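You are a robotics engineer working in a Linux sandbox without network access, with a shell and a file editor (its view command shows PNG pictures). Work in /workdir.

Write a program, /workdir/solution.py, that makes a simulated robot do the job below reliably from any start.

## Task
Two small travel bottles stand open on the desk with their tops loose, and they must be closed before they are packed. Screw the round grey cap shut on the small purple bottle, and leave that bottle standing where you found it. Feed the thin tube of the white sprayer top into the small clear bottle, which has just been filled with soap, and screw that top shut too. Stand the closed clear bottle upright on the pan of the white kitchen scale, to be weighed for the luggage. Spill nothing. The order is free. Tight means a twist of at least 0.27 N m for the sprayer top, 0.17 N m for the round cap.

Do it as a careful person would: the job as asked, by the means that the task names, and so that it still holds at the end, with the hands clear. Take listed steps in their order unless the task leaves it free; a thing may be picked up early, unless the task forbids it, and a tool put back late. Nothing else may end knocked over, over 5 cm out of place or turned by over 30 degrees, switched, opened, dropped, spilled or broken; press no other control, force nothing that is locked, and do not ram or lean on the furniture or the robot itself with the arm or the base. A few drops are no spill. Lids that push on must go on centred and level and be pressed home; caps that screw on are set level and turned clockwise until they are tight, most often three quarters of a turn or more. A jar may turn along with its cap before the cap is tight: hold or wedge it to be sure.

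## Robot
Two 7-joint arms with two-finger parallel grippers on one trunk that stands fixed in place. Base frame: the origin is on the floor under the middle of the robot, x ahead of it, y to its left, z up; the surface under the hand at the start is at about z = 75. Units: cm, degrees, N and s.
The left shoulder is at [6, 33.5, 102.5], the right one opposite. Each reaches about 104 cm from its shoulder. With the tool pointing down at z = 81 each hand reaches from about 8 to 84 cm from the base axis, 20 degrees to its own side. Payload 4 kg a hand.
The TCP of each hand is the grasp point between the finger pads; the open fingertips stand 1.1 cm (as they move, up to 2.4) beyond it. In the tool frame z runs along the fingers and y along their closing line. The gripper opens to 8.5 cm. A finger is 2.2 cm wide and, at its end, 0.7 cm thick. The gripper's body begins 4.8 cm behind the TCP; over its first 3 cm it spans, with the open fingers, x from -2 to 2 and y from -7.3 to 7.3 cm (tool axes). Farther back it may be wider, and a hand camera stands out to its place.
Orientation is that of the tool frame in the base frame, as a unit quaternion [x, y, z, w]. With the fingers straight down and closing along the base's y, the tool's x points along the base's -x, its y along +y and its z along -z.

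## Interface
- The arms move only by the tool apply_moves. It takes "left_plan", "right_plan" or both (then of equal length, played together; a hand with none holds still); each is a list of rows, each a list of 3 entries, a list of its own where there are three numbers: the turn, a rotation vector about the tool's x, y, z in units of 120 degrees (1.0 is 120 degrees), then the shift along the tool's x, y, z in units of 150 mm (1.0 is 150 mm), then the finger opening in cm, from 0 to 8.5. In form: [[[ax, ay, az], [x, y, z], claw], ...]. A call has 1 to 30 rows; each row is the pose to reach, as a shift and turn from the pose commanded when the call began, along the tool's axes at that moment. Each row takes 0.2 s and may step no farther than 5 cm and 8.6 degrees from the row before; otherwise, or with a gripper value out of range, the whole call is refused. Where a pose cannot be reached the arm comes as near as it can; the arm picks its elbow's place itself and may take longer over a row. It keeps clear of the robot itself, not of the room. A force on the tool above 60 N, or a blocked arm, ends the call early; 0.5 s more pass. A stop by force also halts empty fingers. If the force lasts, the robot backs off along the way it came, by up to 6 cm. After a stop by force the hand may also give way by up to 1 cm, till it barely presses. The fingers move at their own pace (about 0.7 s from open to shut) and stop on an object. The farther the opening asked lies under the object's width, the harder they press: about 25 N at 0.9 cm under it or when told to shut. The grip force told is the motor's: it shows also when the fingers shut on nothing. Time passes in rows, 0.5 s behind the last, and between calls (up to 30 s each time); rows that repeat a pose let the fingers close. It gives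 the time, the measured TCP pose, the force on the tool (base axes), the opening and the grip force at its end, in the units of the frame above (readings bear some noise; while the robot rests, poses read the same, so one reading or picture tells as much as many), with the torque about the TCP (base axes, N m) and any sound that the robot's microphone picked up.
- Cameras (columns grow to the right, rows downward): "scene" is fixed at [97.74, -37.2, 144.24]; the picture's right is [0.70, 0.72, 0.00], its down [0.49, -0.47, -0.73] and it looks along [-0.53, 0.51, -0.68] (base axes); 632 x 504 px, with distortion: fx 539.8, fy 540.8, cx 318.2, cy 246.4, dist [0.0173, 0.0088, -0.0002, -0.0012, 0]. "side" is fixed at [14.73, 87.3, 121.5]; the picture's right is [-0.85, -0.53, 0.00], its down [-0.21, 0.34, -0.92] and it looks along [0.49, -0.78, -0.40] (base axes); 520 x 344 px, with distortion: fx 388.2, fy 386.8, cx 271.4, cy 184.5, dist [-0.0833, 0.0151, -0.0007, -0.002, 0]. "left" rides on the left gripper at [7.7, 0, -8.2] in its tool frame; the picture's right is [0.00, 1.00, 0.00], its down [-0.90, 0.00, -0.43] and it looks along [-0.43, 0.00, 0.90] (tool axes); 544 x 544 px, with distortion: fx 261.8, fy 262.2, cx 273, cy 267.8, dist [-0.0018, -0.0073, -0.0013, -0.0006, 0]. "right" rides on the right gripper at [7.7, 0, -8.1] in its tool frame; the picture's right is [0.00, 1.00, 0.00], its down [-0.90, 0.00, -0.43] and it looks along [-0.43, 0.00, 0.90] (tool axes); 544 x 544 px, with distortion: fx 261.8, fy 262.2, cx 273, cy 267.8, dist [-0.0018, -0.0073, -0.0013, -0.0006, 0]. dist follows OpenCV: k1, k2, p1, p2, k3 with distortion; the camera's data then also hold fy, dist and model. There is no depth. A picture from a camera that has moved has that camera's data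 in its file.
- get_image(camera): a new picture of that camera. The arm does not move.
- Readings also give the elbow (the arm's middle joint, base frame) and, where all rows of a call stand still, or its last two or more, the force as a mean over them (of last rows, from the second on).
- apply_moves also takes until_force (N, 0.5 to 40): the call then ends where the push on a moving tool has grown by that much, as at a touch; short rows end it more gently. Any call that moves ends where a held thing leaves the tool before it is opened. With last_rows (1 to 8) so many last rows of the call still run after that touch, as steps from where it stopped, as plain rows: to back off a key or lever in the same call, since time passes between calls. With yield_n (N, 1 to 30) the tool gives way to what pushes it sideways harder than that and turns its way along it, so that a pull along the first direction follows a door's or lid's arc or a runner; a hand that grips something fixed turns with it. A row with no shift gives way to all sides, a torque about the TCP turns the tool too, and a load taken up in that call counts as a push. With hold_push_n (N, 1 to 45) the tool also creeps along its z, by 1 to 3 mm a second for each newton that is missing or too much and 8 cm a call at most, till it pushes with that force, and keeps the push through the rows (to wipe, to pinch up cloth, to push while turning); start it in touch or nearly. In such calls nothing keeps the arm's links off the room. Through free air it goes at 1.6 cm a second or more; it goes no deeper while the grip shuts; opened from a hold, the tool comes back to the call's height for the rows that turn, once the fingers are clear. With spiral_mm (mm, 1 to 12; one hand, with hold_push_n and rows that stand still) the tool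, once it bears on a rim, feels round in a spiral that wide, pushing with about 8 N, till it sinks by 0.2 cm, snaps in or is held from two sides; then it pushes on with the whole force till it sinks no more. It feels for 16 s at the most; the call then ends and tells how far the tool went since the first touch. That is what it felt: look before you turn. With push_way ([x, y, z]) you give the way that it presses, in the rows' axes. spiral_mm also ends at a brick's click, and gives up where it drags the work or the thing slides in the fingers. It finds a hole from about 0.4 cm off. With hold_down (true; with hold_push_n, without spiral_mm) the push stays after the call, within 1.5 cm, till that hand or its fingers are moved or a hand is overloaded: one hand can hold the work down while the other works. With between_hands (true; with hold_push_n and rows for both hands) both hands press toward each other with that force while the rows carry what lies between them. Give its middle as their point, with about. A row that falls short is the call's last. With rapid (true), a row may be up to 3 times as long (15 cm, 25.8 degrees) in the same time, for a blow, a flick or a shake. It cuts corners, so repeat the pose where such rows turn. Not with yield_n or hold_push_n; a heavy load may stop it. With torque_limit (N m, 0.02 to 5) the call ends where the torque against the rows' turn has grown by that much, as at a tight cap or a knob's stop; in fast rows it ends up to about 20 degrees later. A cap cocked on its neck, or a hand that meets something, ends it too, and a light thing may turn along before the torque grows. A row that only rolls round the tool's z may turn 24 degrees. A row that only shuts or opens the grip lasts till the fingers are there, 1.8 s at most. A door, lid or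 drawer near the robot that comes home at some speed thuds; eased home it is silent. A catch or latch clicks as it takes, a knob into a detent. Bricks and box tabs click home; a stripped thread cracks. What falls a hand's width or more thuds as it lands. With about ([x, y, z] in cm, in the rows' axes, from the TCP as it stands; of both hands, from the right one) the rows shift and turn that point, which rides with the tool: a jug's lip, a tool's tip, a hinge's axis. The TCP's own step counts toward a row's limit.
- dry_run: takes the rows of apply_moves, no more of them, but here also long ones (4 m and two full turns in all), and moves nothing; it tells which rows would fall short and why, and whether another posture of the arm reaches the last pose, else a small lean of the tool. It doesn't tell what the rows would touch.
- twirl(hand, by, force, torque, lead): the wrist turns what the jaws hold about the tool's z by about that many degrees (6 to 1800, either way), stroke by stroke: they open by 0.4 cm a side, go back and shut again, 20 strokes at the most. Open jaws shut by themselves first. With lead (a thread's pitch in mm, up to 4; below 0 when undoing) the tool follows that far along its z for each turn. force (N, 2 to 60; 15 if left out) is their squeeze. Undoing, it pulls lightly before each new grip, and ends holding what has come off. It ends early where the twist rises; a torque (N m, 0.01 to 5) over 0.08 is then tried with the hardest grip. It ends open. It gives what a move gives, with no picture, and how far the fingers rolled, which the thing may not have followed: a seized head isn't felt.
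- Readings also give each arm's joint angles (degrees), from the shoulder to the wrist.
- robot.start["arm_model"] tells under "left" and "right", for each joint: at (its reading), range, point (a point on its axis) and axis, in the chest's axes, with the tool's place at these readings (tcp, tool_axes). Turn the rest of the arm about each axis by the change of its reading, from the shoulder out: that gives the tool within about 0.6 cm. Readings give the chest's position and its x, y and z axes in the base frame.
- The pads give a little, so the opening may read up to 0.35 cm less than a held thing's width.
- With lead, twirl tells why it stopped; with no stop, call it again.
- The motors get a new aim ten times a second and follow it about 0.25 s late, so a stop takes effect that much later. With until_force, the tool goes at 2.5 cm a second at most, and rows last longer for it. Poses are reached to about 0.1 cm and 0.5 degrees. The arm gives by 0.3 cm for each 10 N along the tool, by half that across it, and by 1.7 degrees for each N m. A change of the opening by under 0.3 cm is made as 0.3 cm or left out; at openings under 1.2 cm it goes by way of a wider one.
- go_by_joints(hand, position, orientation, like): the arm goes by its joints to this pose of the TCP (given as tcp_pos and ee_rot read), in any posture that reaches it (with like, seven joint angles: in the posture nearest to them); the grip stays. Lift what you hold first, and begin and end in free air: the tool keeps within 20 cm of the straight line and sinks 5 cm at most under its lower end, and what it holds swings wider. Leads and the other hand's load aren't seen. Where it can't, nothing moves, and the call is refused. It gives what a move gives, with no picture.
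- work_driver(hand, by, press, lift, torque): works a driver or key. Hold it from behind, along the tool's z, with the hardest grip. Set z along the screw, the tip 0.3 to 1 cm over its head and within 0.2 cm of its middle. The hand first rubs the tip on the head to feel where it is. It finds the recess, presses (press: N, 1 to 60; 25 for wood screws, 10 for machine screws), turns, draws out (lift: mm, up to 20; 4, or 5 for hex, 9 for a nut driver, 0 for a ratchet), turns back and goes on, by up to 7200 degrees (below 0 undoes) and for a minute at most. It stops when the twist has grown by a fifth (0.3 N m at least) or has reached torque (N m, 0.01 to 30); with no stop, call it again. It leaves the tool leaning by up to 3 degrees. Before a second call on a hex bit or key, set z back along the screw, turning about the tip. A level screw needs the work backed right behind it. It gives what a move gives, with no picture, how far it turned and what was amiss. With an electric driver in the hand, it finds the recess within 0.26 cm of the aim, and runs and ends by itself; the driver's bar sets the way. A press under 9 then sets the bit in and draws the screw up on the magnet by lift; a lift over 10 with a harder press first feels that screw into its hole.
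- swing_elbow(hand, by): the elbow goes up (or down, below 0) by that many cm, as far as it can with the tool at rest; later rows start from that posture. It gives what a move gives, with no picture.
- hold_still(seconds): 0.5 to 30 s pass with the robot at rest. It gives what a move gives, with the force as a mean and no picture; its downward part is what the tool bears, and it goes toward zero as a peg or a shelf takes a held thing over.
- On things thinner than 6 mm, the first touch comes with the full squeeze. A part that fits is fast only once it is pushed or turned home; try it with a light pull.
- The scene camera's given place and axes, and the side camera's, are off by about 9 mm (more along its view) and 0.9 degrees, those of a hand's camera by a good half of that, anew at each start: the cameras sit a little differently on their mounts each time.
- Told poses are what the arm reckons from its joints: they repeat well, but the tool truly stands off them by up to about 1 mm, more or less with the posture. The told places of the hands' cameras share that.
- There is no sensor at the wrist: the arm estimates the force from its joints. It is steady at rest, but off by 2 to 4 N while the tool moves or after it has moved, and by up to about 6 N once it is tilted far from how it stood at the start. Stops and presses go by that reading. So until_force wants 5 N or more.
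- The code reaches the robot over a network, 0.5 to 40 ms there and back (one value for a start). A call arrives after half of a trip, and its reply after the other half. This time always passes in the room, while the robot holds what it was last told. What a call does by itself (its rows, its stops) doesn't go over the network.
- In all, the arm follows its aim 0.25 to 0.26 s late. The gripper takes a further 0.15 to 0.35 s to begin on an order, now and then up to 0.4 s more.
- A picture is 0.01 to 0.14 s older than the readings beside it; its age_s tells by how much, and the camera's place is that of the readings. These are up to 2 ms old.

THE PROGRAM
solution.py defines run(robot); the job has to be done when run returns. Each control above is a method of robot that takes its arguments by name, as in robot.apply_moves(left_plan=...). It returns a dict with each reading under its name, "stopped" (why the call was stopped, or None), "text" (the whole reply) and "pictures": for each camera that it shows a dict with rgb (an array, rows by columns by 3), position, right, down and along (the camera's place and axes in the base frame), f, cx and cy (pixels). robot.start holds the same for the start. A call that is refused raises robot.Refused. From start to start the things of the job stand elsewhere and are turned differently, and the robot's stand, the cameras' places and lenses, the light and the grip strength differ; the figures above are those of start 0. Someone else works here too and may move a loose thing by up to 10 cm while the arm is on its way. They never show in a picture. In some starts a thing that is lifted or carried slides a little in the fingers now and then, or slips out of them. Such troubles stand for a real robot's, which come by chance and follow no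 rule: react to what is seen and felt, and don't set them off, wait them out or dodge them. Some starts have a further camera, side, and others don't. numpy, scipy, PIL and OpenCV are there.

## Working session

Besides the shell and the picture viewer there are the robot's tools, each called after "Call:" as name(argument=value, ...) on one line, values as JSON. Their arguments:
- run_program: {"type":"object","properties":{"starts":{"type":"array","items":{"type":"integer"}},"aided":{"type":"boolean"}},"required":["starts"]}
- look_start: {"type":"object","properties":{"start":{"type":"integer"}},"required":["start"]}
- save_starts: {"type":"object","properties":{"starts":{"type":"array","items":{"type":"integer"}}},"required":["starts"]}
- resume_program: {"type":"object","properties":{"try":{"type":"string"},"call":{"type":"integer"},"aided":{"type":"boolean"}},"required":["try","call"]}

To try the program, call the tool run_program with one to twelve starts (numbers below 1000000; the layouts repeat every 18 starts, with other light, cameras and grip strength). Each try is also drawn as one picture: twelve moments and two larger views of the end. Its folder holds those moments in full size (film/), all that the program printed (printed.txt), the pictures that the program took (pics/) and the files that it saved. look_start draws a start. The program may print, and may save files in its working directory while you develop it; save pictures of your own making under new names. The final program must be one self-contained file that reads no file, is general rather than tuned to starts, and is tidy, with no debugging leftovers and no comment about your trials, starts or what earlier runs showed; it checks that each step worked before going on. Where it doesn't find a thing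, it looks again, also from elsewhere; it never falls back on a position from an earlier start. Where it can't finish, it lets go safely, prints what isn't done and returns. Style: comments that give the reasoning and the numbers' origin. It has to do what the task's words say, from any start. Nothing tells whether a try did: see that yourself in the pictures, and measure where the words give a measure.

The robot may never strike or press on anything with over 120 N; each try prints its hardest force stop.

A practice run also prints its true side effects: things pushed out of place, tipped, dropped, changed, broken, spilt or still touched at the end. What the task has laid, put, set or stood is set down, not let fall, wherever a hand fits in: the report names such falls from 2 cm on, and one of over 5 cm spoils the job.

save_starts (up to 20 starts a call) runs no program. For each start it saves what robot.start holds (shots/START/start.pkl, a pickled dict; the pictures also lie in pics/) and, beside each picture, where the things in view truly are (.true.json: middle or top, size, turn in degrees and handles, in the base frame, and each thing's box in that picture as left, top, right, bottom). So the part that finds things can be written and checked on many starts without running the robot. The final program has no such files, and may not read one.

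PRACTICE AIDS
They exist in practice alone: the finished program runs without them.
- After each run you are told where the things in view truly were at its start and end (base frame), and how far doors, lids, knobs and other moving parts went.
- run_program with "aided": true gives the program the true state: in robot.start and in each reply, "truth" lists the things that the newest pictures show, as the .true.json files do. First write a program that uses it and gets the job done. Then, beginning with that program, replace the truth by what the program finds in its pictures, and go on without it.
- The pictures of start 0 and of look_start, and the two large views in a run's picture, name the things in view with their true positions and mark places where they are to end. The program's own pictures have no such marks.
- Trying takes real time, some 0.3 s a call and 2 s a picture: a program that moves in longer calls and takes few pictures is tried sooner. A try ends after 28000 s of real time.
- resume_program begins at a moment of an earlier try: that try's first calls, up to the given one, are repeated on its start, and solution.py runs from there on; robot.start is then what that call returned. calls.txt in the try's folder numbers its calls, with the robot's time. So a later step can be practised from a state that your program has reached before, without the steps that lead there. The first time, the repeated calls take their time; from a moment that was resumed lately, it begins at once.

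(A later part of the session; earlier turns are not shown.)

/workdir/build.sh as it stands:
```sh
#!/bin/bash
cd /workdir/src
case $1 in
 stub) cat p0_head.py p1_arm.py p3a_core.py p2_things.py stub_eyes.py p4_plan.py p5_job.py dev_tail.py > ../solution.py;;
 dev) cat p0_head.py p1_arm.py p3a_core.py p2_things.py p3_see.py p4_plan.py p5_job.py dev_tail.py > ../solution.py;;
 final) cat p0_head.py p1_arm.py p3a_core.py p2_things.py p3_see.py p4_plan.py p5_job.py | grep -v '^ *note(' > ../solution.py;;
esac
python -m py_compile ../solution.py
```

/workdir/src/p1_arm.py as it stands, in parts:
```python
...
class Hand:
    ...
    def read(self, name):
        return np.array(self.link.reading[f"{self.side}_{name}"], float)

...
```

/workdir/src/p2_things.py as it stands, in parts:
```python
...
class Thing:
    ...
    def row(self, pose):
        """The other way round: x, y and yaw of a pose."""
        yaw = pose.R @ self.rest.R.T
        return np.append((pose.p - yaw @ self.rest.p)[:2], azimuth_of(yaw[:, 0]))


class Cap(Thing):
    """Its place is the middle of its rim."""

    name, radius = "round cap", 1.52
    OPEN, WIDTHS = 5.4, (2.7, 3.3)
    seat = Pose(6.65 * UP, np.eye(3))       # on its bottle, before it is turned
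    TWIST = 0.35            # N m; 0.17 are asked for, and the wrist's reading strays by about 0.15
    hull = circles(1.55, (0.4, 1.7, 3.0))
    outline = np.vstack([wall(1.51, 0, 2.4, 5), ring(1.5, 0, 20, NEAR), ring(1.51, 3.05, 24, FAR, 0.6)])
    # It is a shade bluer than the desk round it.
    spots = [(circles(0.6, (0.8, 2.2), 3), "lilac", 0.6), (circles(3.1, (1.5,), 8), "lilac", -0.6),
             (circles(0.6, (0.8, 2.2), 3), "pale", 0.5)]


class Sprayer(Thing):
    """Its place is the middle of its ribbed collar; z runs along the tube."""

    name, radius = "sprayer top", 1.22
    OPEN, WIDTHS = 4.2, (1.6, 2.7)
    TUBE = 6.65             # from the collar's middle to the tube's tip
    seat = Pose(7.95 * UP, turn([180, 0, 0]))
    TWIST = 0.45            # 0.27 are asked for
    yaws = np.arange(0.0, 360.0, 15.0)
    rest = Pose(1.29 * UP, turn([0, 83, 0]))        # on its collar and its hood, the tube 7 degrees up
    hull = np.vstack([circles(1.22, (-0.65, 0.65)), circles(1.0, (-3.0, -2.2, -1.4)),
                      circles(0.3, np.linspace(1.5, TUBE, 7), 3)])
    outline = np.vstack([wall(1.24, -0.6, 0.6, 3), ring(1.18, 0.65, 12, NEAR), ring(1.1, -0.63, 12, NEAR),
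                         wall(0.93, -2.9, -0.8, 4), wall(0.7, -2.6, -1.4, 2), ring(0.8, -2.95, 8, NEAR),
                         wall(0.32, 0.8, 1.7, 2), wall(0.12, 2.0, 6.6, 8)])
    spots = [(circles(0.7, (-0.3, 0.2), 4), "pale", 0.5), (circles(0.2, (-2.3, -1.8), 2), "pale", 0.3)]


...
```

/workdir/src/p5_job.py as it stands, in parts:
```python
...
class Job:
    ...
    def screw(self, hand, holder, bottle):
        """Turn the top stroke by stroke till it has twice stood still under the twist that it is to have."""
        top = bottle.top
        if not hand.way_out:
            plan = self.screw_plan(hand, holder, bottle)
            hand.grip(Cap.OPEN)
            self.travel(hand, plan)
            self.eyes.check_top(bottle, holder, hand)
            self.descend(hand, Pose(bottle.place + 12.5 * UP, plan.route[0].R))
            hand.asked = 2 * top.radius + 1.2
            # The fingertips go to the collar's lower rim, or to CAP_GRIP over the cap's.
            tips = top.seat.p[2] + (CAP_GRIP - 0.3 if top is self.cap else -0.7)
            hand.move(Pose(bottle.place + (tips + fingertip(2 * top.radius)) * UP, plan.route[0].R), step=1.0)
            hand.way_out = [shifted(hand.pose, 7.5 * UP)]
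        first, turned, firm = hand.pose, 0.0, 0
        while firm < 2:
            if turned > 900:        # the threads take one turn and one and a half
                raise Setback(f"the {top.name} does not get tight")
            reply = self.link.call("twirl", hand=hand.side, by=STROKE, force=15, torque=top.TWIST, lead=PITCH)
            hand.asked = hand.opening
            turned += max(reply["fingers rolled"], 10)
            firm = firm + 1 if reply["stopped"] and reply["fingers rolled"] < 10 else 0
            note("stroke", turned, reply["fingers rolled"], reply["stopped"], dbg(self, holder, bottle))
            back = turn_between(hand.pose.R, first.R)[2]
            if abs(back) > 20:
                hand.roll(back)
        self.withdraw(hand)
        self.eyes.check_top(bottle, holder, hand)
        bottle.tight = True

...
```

```bash
cd /workdir && grep "stroke \|##\|WATCH\|sight\|END\|REFUS\|short" runs/018_start18/log.txt | grep -v "^[0-9]" | cut -c1-210 | head -90
```

```text
sight round cap moved [ 0.05 -0.01 -0.06] tilt 0
sight round cap moved [ 0.07 -0.04  0.06] tilt 0
sight round cap moved [ 0.02  0.01 -0.04] tilt 0
short 0.29987372093536635
stroke 80.0 80.0 None rel -25 bot -15 tilt 1 z 83.1
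stroke 160.0 80.0 None rel -105 bot -15 tilt 1 z 83.1
stroke 240.0 80.0 None rel 175 bot -15 tilt 1 z 83.0
stroke 320.0 80.0 None rel 95 bot -15 tilt 1 z 82.9
stroke 351.0 31.0 the twist at the wrist rose to the torque asked for rel 56 bot -19 tilt 1 z 82.9
stroke 363.0 12.0 the twist at the wrist rose to the torque asked for rel 55 bot -36 tilt 1 z 82.9
stroke 373.0 2.0 the twist at the wrist rose to the torque asked for rel 55 bot -40 tilt 1 z 82.9
stroke 383.0 1.0 the twist at the wrist rose to the torque asked for rel 55 bot -47 tilt 1 z 82.9
   WATCH cooling lotion bottle in right [ 0.71 -0.01  0.71] -> [0.52 0.01 0.27] tilt 1 yaw -47.0
REFUSED it found no way there; nothing moved [ 54. -45. 104.] [ 27.  35.  12.  98.  61.  79. -83.]
sight clear bottle moved [ 0.01 -0.04  0.  ] tilt 0
sight sprayer top moved [ 0.12 -0.02  0.07] tilt 1
sight sprayer top moved [0.14 0.05 0.08] tilt 1
sight sprayer top moved [ 0.03 -0.03  0.07] tilt 1
sight sprayer top moved [0.11 0.03 0.14] tilt 1
sight sprayer top moved [0.07 0.03 0.05] tilt 1
short 0.05234962558985501
stroke 80.0 80.0 None rel 175 bot -114 tilt 0 z 80.1
stroke 160.0 80.0 None rel 95 bot -114 tilt 0 z 80.1
stroke 240.0 80.0 None rel 15 bot -114 tilt 0 z 80.0
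stroke 320.0 80.0 None rel -66 bot -113 tilt 0 z 79.9
stroke 400.0 80.0 None rel -146 bot -113 tilt 0 z 79.9
stroke 480.0 80.0 None rel 134 bot -113 tilt 0 z 79.8
stroke 531.0 51.0 the twist at the wrist rose to the torque asked for rel 81 bot -113 tilt 0 z 79.8
stroke 541.0 1.0 the twist at the wrist rose to the torque asked for rel 75 bot -111 tilt 0 z 79.8
stroke 553.0 12.0 the twist at the wrist rose to the torque asked for rel 75 bot -110 tilt 0 z 79.8
stroke 563.0 2.0 the twist at the wrist rose to the torque asked for rel 75 bot -110 tilt 0 z 79.8
stroke 580.0 17.0 the twist at the wrist rose to the torque asked for rel 75 bot -110 tilt 0 z 79.8
stroke 590.0 2.0 the twist at the wrist rose to the torque asked for rel 75 bot -109 tilt 0 z 79.8
stroke 607.0 17.0 the twist at the wrist rose to the torque asked for rel 75 bot -109 tilt 0 z 79.8
stroke 617.0 2.0 the twist at the wrist rose to the torque asked for rel 75 bot -109 tilt 0 z 79.8
stroke 634.0 17.0 the twist at the wrist rose to the torque asked for rel 75 bot -109 tilt 0 z 79.8
stroke 644.0 1.0 the twist at the wrist rose to the torque asked for rel 75 bot -109 tilt 0 z 79.8
stroke 661.0 17.0 the twist at the wrist rose to the torque asked for rel 75 bot -109 tilt 0 z 79.8
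stroke 671.0 2.0 the twist at the wrist rose to the torque asked for rel 75 bot -109 tilt 0 z 79.8
stroke 688.0 17.0 the twist at the wrist rose to the torque asked for rel 75 bot -109 tilt 0 z 79.8
stroke 698.0 1.0 the twist at the wrist rose to the torque asked for rel 75 bot -109 tilt 0 z 79.8
stroke 715.0 17.0 the twist at the wrist rose to the torque asked for rel 75 bot -109 tilt 0 z 79.8
stroke 725.0 2.0 the twist at the wrist rose to the torque asked for rel 75 bot -109 tilt 0 z 79.8
stroke 742.0 17.0 the twist at the wrist rose to the torque asked for rel 75 bot -110 tilt 0 z 79.8
stroke 752.0 1.0 the twist at the wrist rose to the torque asked for rel 75 bot -109 tilt 0 z 79.8
stroke 769.0 17.0 the twist at the wrist rose to the torque asked for rel 75 bot -109 tilt 0 z 79.8
stroke 779.0 1.0 the twist at the wrist rose to the torque asked for rel 75 bot -110 tilt 0 z 79.8
stroke 796.0 17.0 the twist at the wrist rose to the torque asked for rel 75 bot -109 tilt 0 z 79.8
stroke 806.0 1.0 the twist at the wrist rose to the torque asked for rel 75 bot -109 tilt 0 z 79.8
stroke 823.0 17.0 the twist at the wrist rose to the torque asked for rel 75 bot -109 tilt 0 z 79.8
stroke 833.0 2.0 the twist at the wrist rose to the torque asked for rel 75 bot -110 tilt 0 z 79.8
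stroke 850.0 17.0 the twist at the wrist rose to the torque asked for rel 75 bot -110 tilt 0 z 79.8
stroke 860.0 2.0 the twist at the wrist rose to the torque asked for rel 75 bot -110 tilt 0 z 79.8
stroke 877.0 17.0 the twist at the wrist rose to the torque asked for rel 75 bot -109 tilt 0 z 79.8
stroke 887.0 1.0 the twist at the wrist rose to the torque asked for rel 75 bot -109 tilt 0 z 79.8
stroke 904.0 17.0 the twist at the wrist rose to the torque asked for rel 75 bot -110 tilt 0 z 79.8
## Trouble in closing the clear bottle: the sprayer top does not get tight
   WATCH clear sprayer hood in None [52.1 -3.9 84.8] -> [51.9 -3.9 84.3] tilt 0 yaw -35.0
stroke 10.0 2.0 the twist at the wrist rose to the torque asked for rel 75 bot -109 tilt 0 z 79.8
stroke 20.0 2.0 the twist at the wrist rose to the torque asked for rel 75 bot -108 tilt 0 z 79.8
   WATCH clear sprayer hood in None [51.9 -3.9 84.3] -> [59.8 47.3 87.1] tilt 0 yaw 17.0
sight clear bottle moved [ 0.02  0.02 -0.04] tilt 0
   WATCH clear sprayer hood in None [59.8 47.3 87.1] -> [59.8 47.2 86.1] tilt 0 yaw 17.0
END real 1071 cpu 14
```

```bash
cd /workdir && grep -n " tw \|^stroke" runs/018_start18/log.txt | sed -n '7,16p;27,44p' | cut -c1-260; grep "stroke \|##\|WATCH\|END\|REFUS\|short" runs/018_start32/log.txt | grep -v "^[0-9]" | cut -c1-210 | head -90
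```

```text
54:71 t123 tw l n0 p[61.6 26.1 84.9] q[  0  45 -12  77  10  59  26] o4.60/0 F[-1  2  0]  fingers rolled: 80.0 strokes: 2
55:stroke 320.0 80.0 None rel 95 bot -15 tilt 1 z 82.9
57:73 t138 tw l n0 p[61.6 26.1 84.9] q[ 10  45   5  78  -5  58 -32] o4.68/0 F[-2  2  0] the twist at the wrist rose to the torque asked for fingers rolled: 31.0 strokes: 2 stopped: the twist at the wrist rose to the torque asked for
58:stroke 351.0 31.0 the twist at the wrist rose to the torque asked for rel 56 bot -19 tilt 1 z 82.9
59:74 t152 tw l n0 p[61.6 26.2 84.9] q[  7  45   1  77  -2  59 -18] o4.56/0 F[-2  0  1] the twist at the wrist rose to the torque asked for fingers rolled: 12.0 strokes: 2 stopped: the twist at the wrist rose to the torque asked for
60:stroke 363.0 12.0 the twist at the wrist rose to the torque asked for rel 55 bot -36 tilt 1 z 82.9
62:76 t166 tw l n0 p[61.5 26.2 84.9] q[ 11  45   8  77  -7  59 -39] o4.63/0 F[-1  1  0] the twist at the wrist rose to the torque asked for fingers rolled: 2.0 strokes: 2 stopped: the twist at the wrist rose to the torque asked for
63:stroke 373.0 2.0 the twist at the wrist rose to the torque asked for rel 55 bot -40 tilt 1 z 82.9
64:77 t178 tw l n0 p[61.4 26.2 84.9] q[ 10  45   7  77  -6  60 -36] o4.56/0 F[-1  1  0] the twist at the wrist rose to the torque asked for fingers rolled: 1.0 strokes: 2 stopped: the twist at the wrist rose to the torque asked for
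65:stroke 383.0 1.0 the twist at the wrist rose to the torque asked for rel 55 bot -47 tilt 1 z 82.9
139:163 t338 tw r n0 p[52.1 -3.9 84.2] q[ 40  43  13  82 -11  56 -64] o3.72/0 F[ 2 -1  0]  fingers rolled: 80.0 strokes: 2
140:stroke 480.0 80.0 None rel 134 bot -113 tilt 0 z 79.8
142:165 t355 tw r n0 p[52.1 -3.9 84.3] q[ 31  43  -2  82   2  55 -16] o3.72/0 F[ 2 -2  2] the twist at the wrist rose to the torque asked for fingers rolled: 51.0 strokes: 2 stopped: the twist at the wrist rose to the torque asked for
143:stroke 531.0 51.0 the twist at the wrist rose to the torque asked for rel 81 bot -113 tilt 0 z 79.8
145:167 t369 tw r n0 p[52.  -3.9 84.3] q[29 43 -6 82  5 55 -2] o3.64/0 F[ 1 -2  1] the twist at the wrist rose to the torque asked for fingers rolled: 1.0 strokes: 2 stopped: the twist at the wrist rose to the torque asked for
146:stroke 541.0 1.0 the twist at the wrist rose to the torque asked for rel 75 bot -111 tilt 0 z 79.8
147:168 t382 tw r n0 p[52.1 -3.9 84.3] q[ 31  43  -1  82   1  55 -18] o3.72/0 F[ 1 -2 -1] the twist at the wrist rose to the torque asked for fingers rolled: 12.0 strokes: 2 stopped: the twist at the wrist rose to the torque asked for
148:stroke 553.0 12.0 the twist at the wrist rose to the torque asked for rel 75 bot -110 tilt 0 z 79.8
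150:170 t395 tw r n0 p[52.1 -3.9 84.4] q[28 43 -7 82  6 55 -1] o3.64/0 F[ 1 -2  1] the twist at the wrist rose to the torque asked for fingers rolled: 2.0 strokes: 2 stopped: the twist at the wrist rose to the torque asked for
151:stroke 563.0 2.0 the twist at the wrist rose to the torque asked for rel 75 bot -110 tilt 0 z 79.8
152:171 t409 tw r n0 p[52.1 -3.9 84.4] q[ 32  43  -1  82   1  54 -20] o3.72/0 F[2 0 0] the twist at the wrist rose to the torque asked for fingers rolled: 17.0 strokes: 2 stopped: the twist at the wrist rose to the torque asked for
153:stroke 580.0 17.0 the twist at the wrist rose to the torque asked for rel 75 bot -110 tilt 0 z 79.8
155:173 t422 tw r n0 p[52.  -3.9 84.4] q[28 43 -7 82  5 54 -1] o3.64/0 F[ 2 -1  0] the twist at the wrist rose to the torque asked for fingers rolled: 2.0 strokes: 2 stopped: the twist at the wrist rose to the torque asked for
156:stroke 590.0 2.0 the twist at the wrist rose to the torque asked for rel 75 bot -109 tilt 0 z 79.8
157:174 t435 tw r n0 p[52.  -3.9 84.4] q[ 31  43  -1  83   1  54 -20] o3.72/0 F[ 1 -2  0] the twist at the wrist rose to the torque asked for fingers rolled: 17.0 strokes: 2 stopped: the twist at the wrist rose to the torque asked for
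158:stroke 607.0 17.0 the twist at the wrist rose to the torque asked for rel 75 bot -109 tilt 0 z 79.8
160:176 t448 tw r n0 p[52.  -4.  84.4] q[28 43 -7 82  6 54  0] o3.64/0 F[ 0 -3  2] the twist at the wrist rose to the torque asked for fingers rolled: 2.0 strokes: 2 stopped: the twist at the wrist rose to the torque asked for
161:stroke 617.0 2.0 the twist at the wrist rose to the torque asked for rel 75 bot -109 tilt 0 z 79.8
REFUSED it found no way there; nothing moved [ 84. -11. 107.] [  2.  42. -10.  67. -43.  27. -45.]
REFUSED it found no way there; nothing moved [ 81. -56. 132.] [-22.  25.  -1.  64. -32.  21. -23.]
short 0.3493919794427427
stroke 80.0 80.0 None rel 27 bot -77 tilt 0 z 83.1
stroke 160.0 80.0 None rel -53 bot -77 tilt 0 z 83.1
stroke 240.0 80.0 None rel -133 bot -77 tilt 0 z 83.0
stroke 320.0 80.0 None rel 147 bot -77 tilt 0 z 82.9
stroke 351.0 31.0 the twist at the wrist rose to the torque asked for rel 107 bot -76 tilt 0 z 82.9
stroke 361.0 2.0 the twist at the wrist rose to the torque asked for rel 107 bot -74 tilt 0 z 82.9
stroke 371.0 2.0 the twist at the wrist rose to the torque asked for rel 107 bot -77 tilt 0 z 82.9
   WATCH clear sprayer hood in None [ 68.  -19.   76.1] -> [67.1 -6.5 76.1] tilt 97 yaw 35.0
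short 0.0010593762012831576
stroke 80.0 80.0 None rel 156 bot -59 tilt 0 z 80.1
stroke 160.0 80.0 None rel 76 bot -59 tilt 0 z 80.1
stroke 240.0 80.0 None rel -4 bot -59 tilt 0 z 80.0
stroke 320.0 80.0 None rel -84 bot -59 tilt 0 z 79.9
stroke 400.0 80.0 None rel -165 bot -59 tilt 0 z 79.9
stroke 480.0 80.0 None rel 115 bot -59 tilt 0 z 79.8
stroke 531.0 51.0 the twist at the wrist rose to the torque asked for rel 64 bot -74 tilt 0 z 79.8
stroke 541.0 2.0 the twist at the wrist rose to the torque asked for rel 57 bot -75 tilt 0 z 79.8
stroke 553.0 12.0 the twist at the wrist rose to the torque asked for rel 57 bot -75 tilt 0 z 79.8
stroke 563.0 2.0 the twist at the wrist rose to the torque asked for rel 56 bot -75 tilt 0 z 79.8
stroke 573.0 2.0 the twist at the wrist rose to the torque asked for rel 56 bot -75 tilt 0 z 79.8
   WATCH clear sprayer hood in None [ 52.1 -12.2  84.8] -> [ 52.1 -12.2  84.4] tilt 0 yaw -19.0
   WATCH clear sprayer hood in None [ 52.1 -12.2  84.4] -> [59.8 10.2 87.2] tilt 0 yaw -19.0
   WATCH clear sprayer hood in None [59.8 10.2 87.2] -> [59.8 10.1 86.1] tilt 0 yaw -19.0
END real 603 cpu 20
```

```bash
cd /workdir && python - <<'EOF'
def rep(a,b):
    global s
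    assert s.count(a)==1,(a,s.count(a)); s=s.replace(a,b)
s=open('src/p5_job.py').read()
rep('while firm < 2:','while firm < top.PULLS:')
rep('''firm = firm + 1 if reply["stopped"] and reply["fingers rolled"] < 10 else 0''','''firm = 0 if not reply["stopped"] else firm + 1 if reply["fingers rolled"] < 25 else 1''')
rep('''till it has twice stood still under the twist that it is to have."""''','''till the twist has stopped the wrist several times in a row."""''')
open('src/p5_job.py','w').write(s)
s=open('src/p2_things.py').read()
rep('''    TWIST = 0.35            # N m; 0.17 are asked for, and the wrist's reading strays by about 0.15
''','''    TWIST, PULLS = 0.32, 2  # N m, and how often; 0.17 are asked for, and the wrist's reading strays by 0.15
''')
rep('''    TWIST = 0.45            # 0.27 are asked for
''','''    TWIST, PULLS = 0.45, 3  # 0.27 are asked for; its seal gives by some degrees after the first pull
''')
open('src/p2_things.py','w').write(s)
EOF
./build.sh stub
```

```text
(no output)
```

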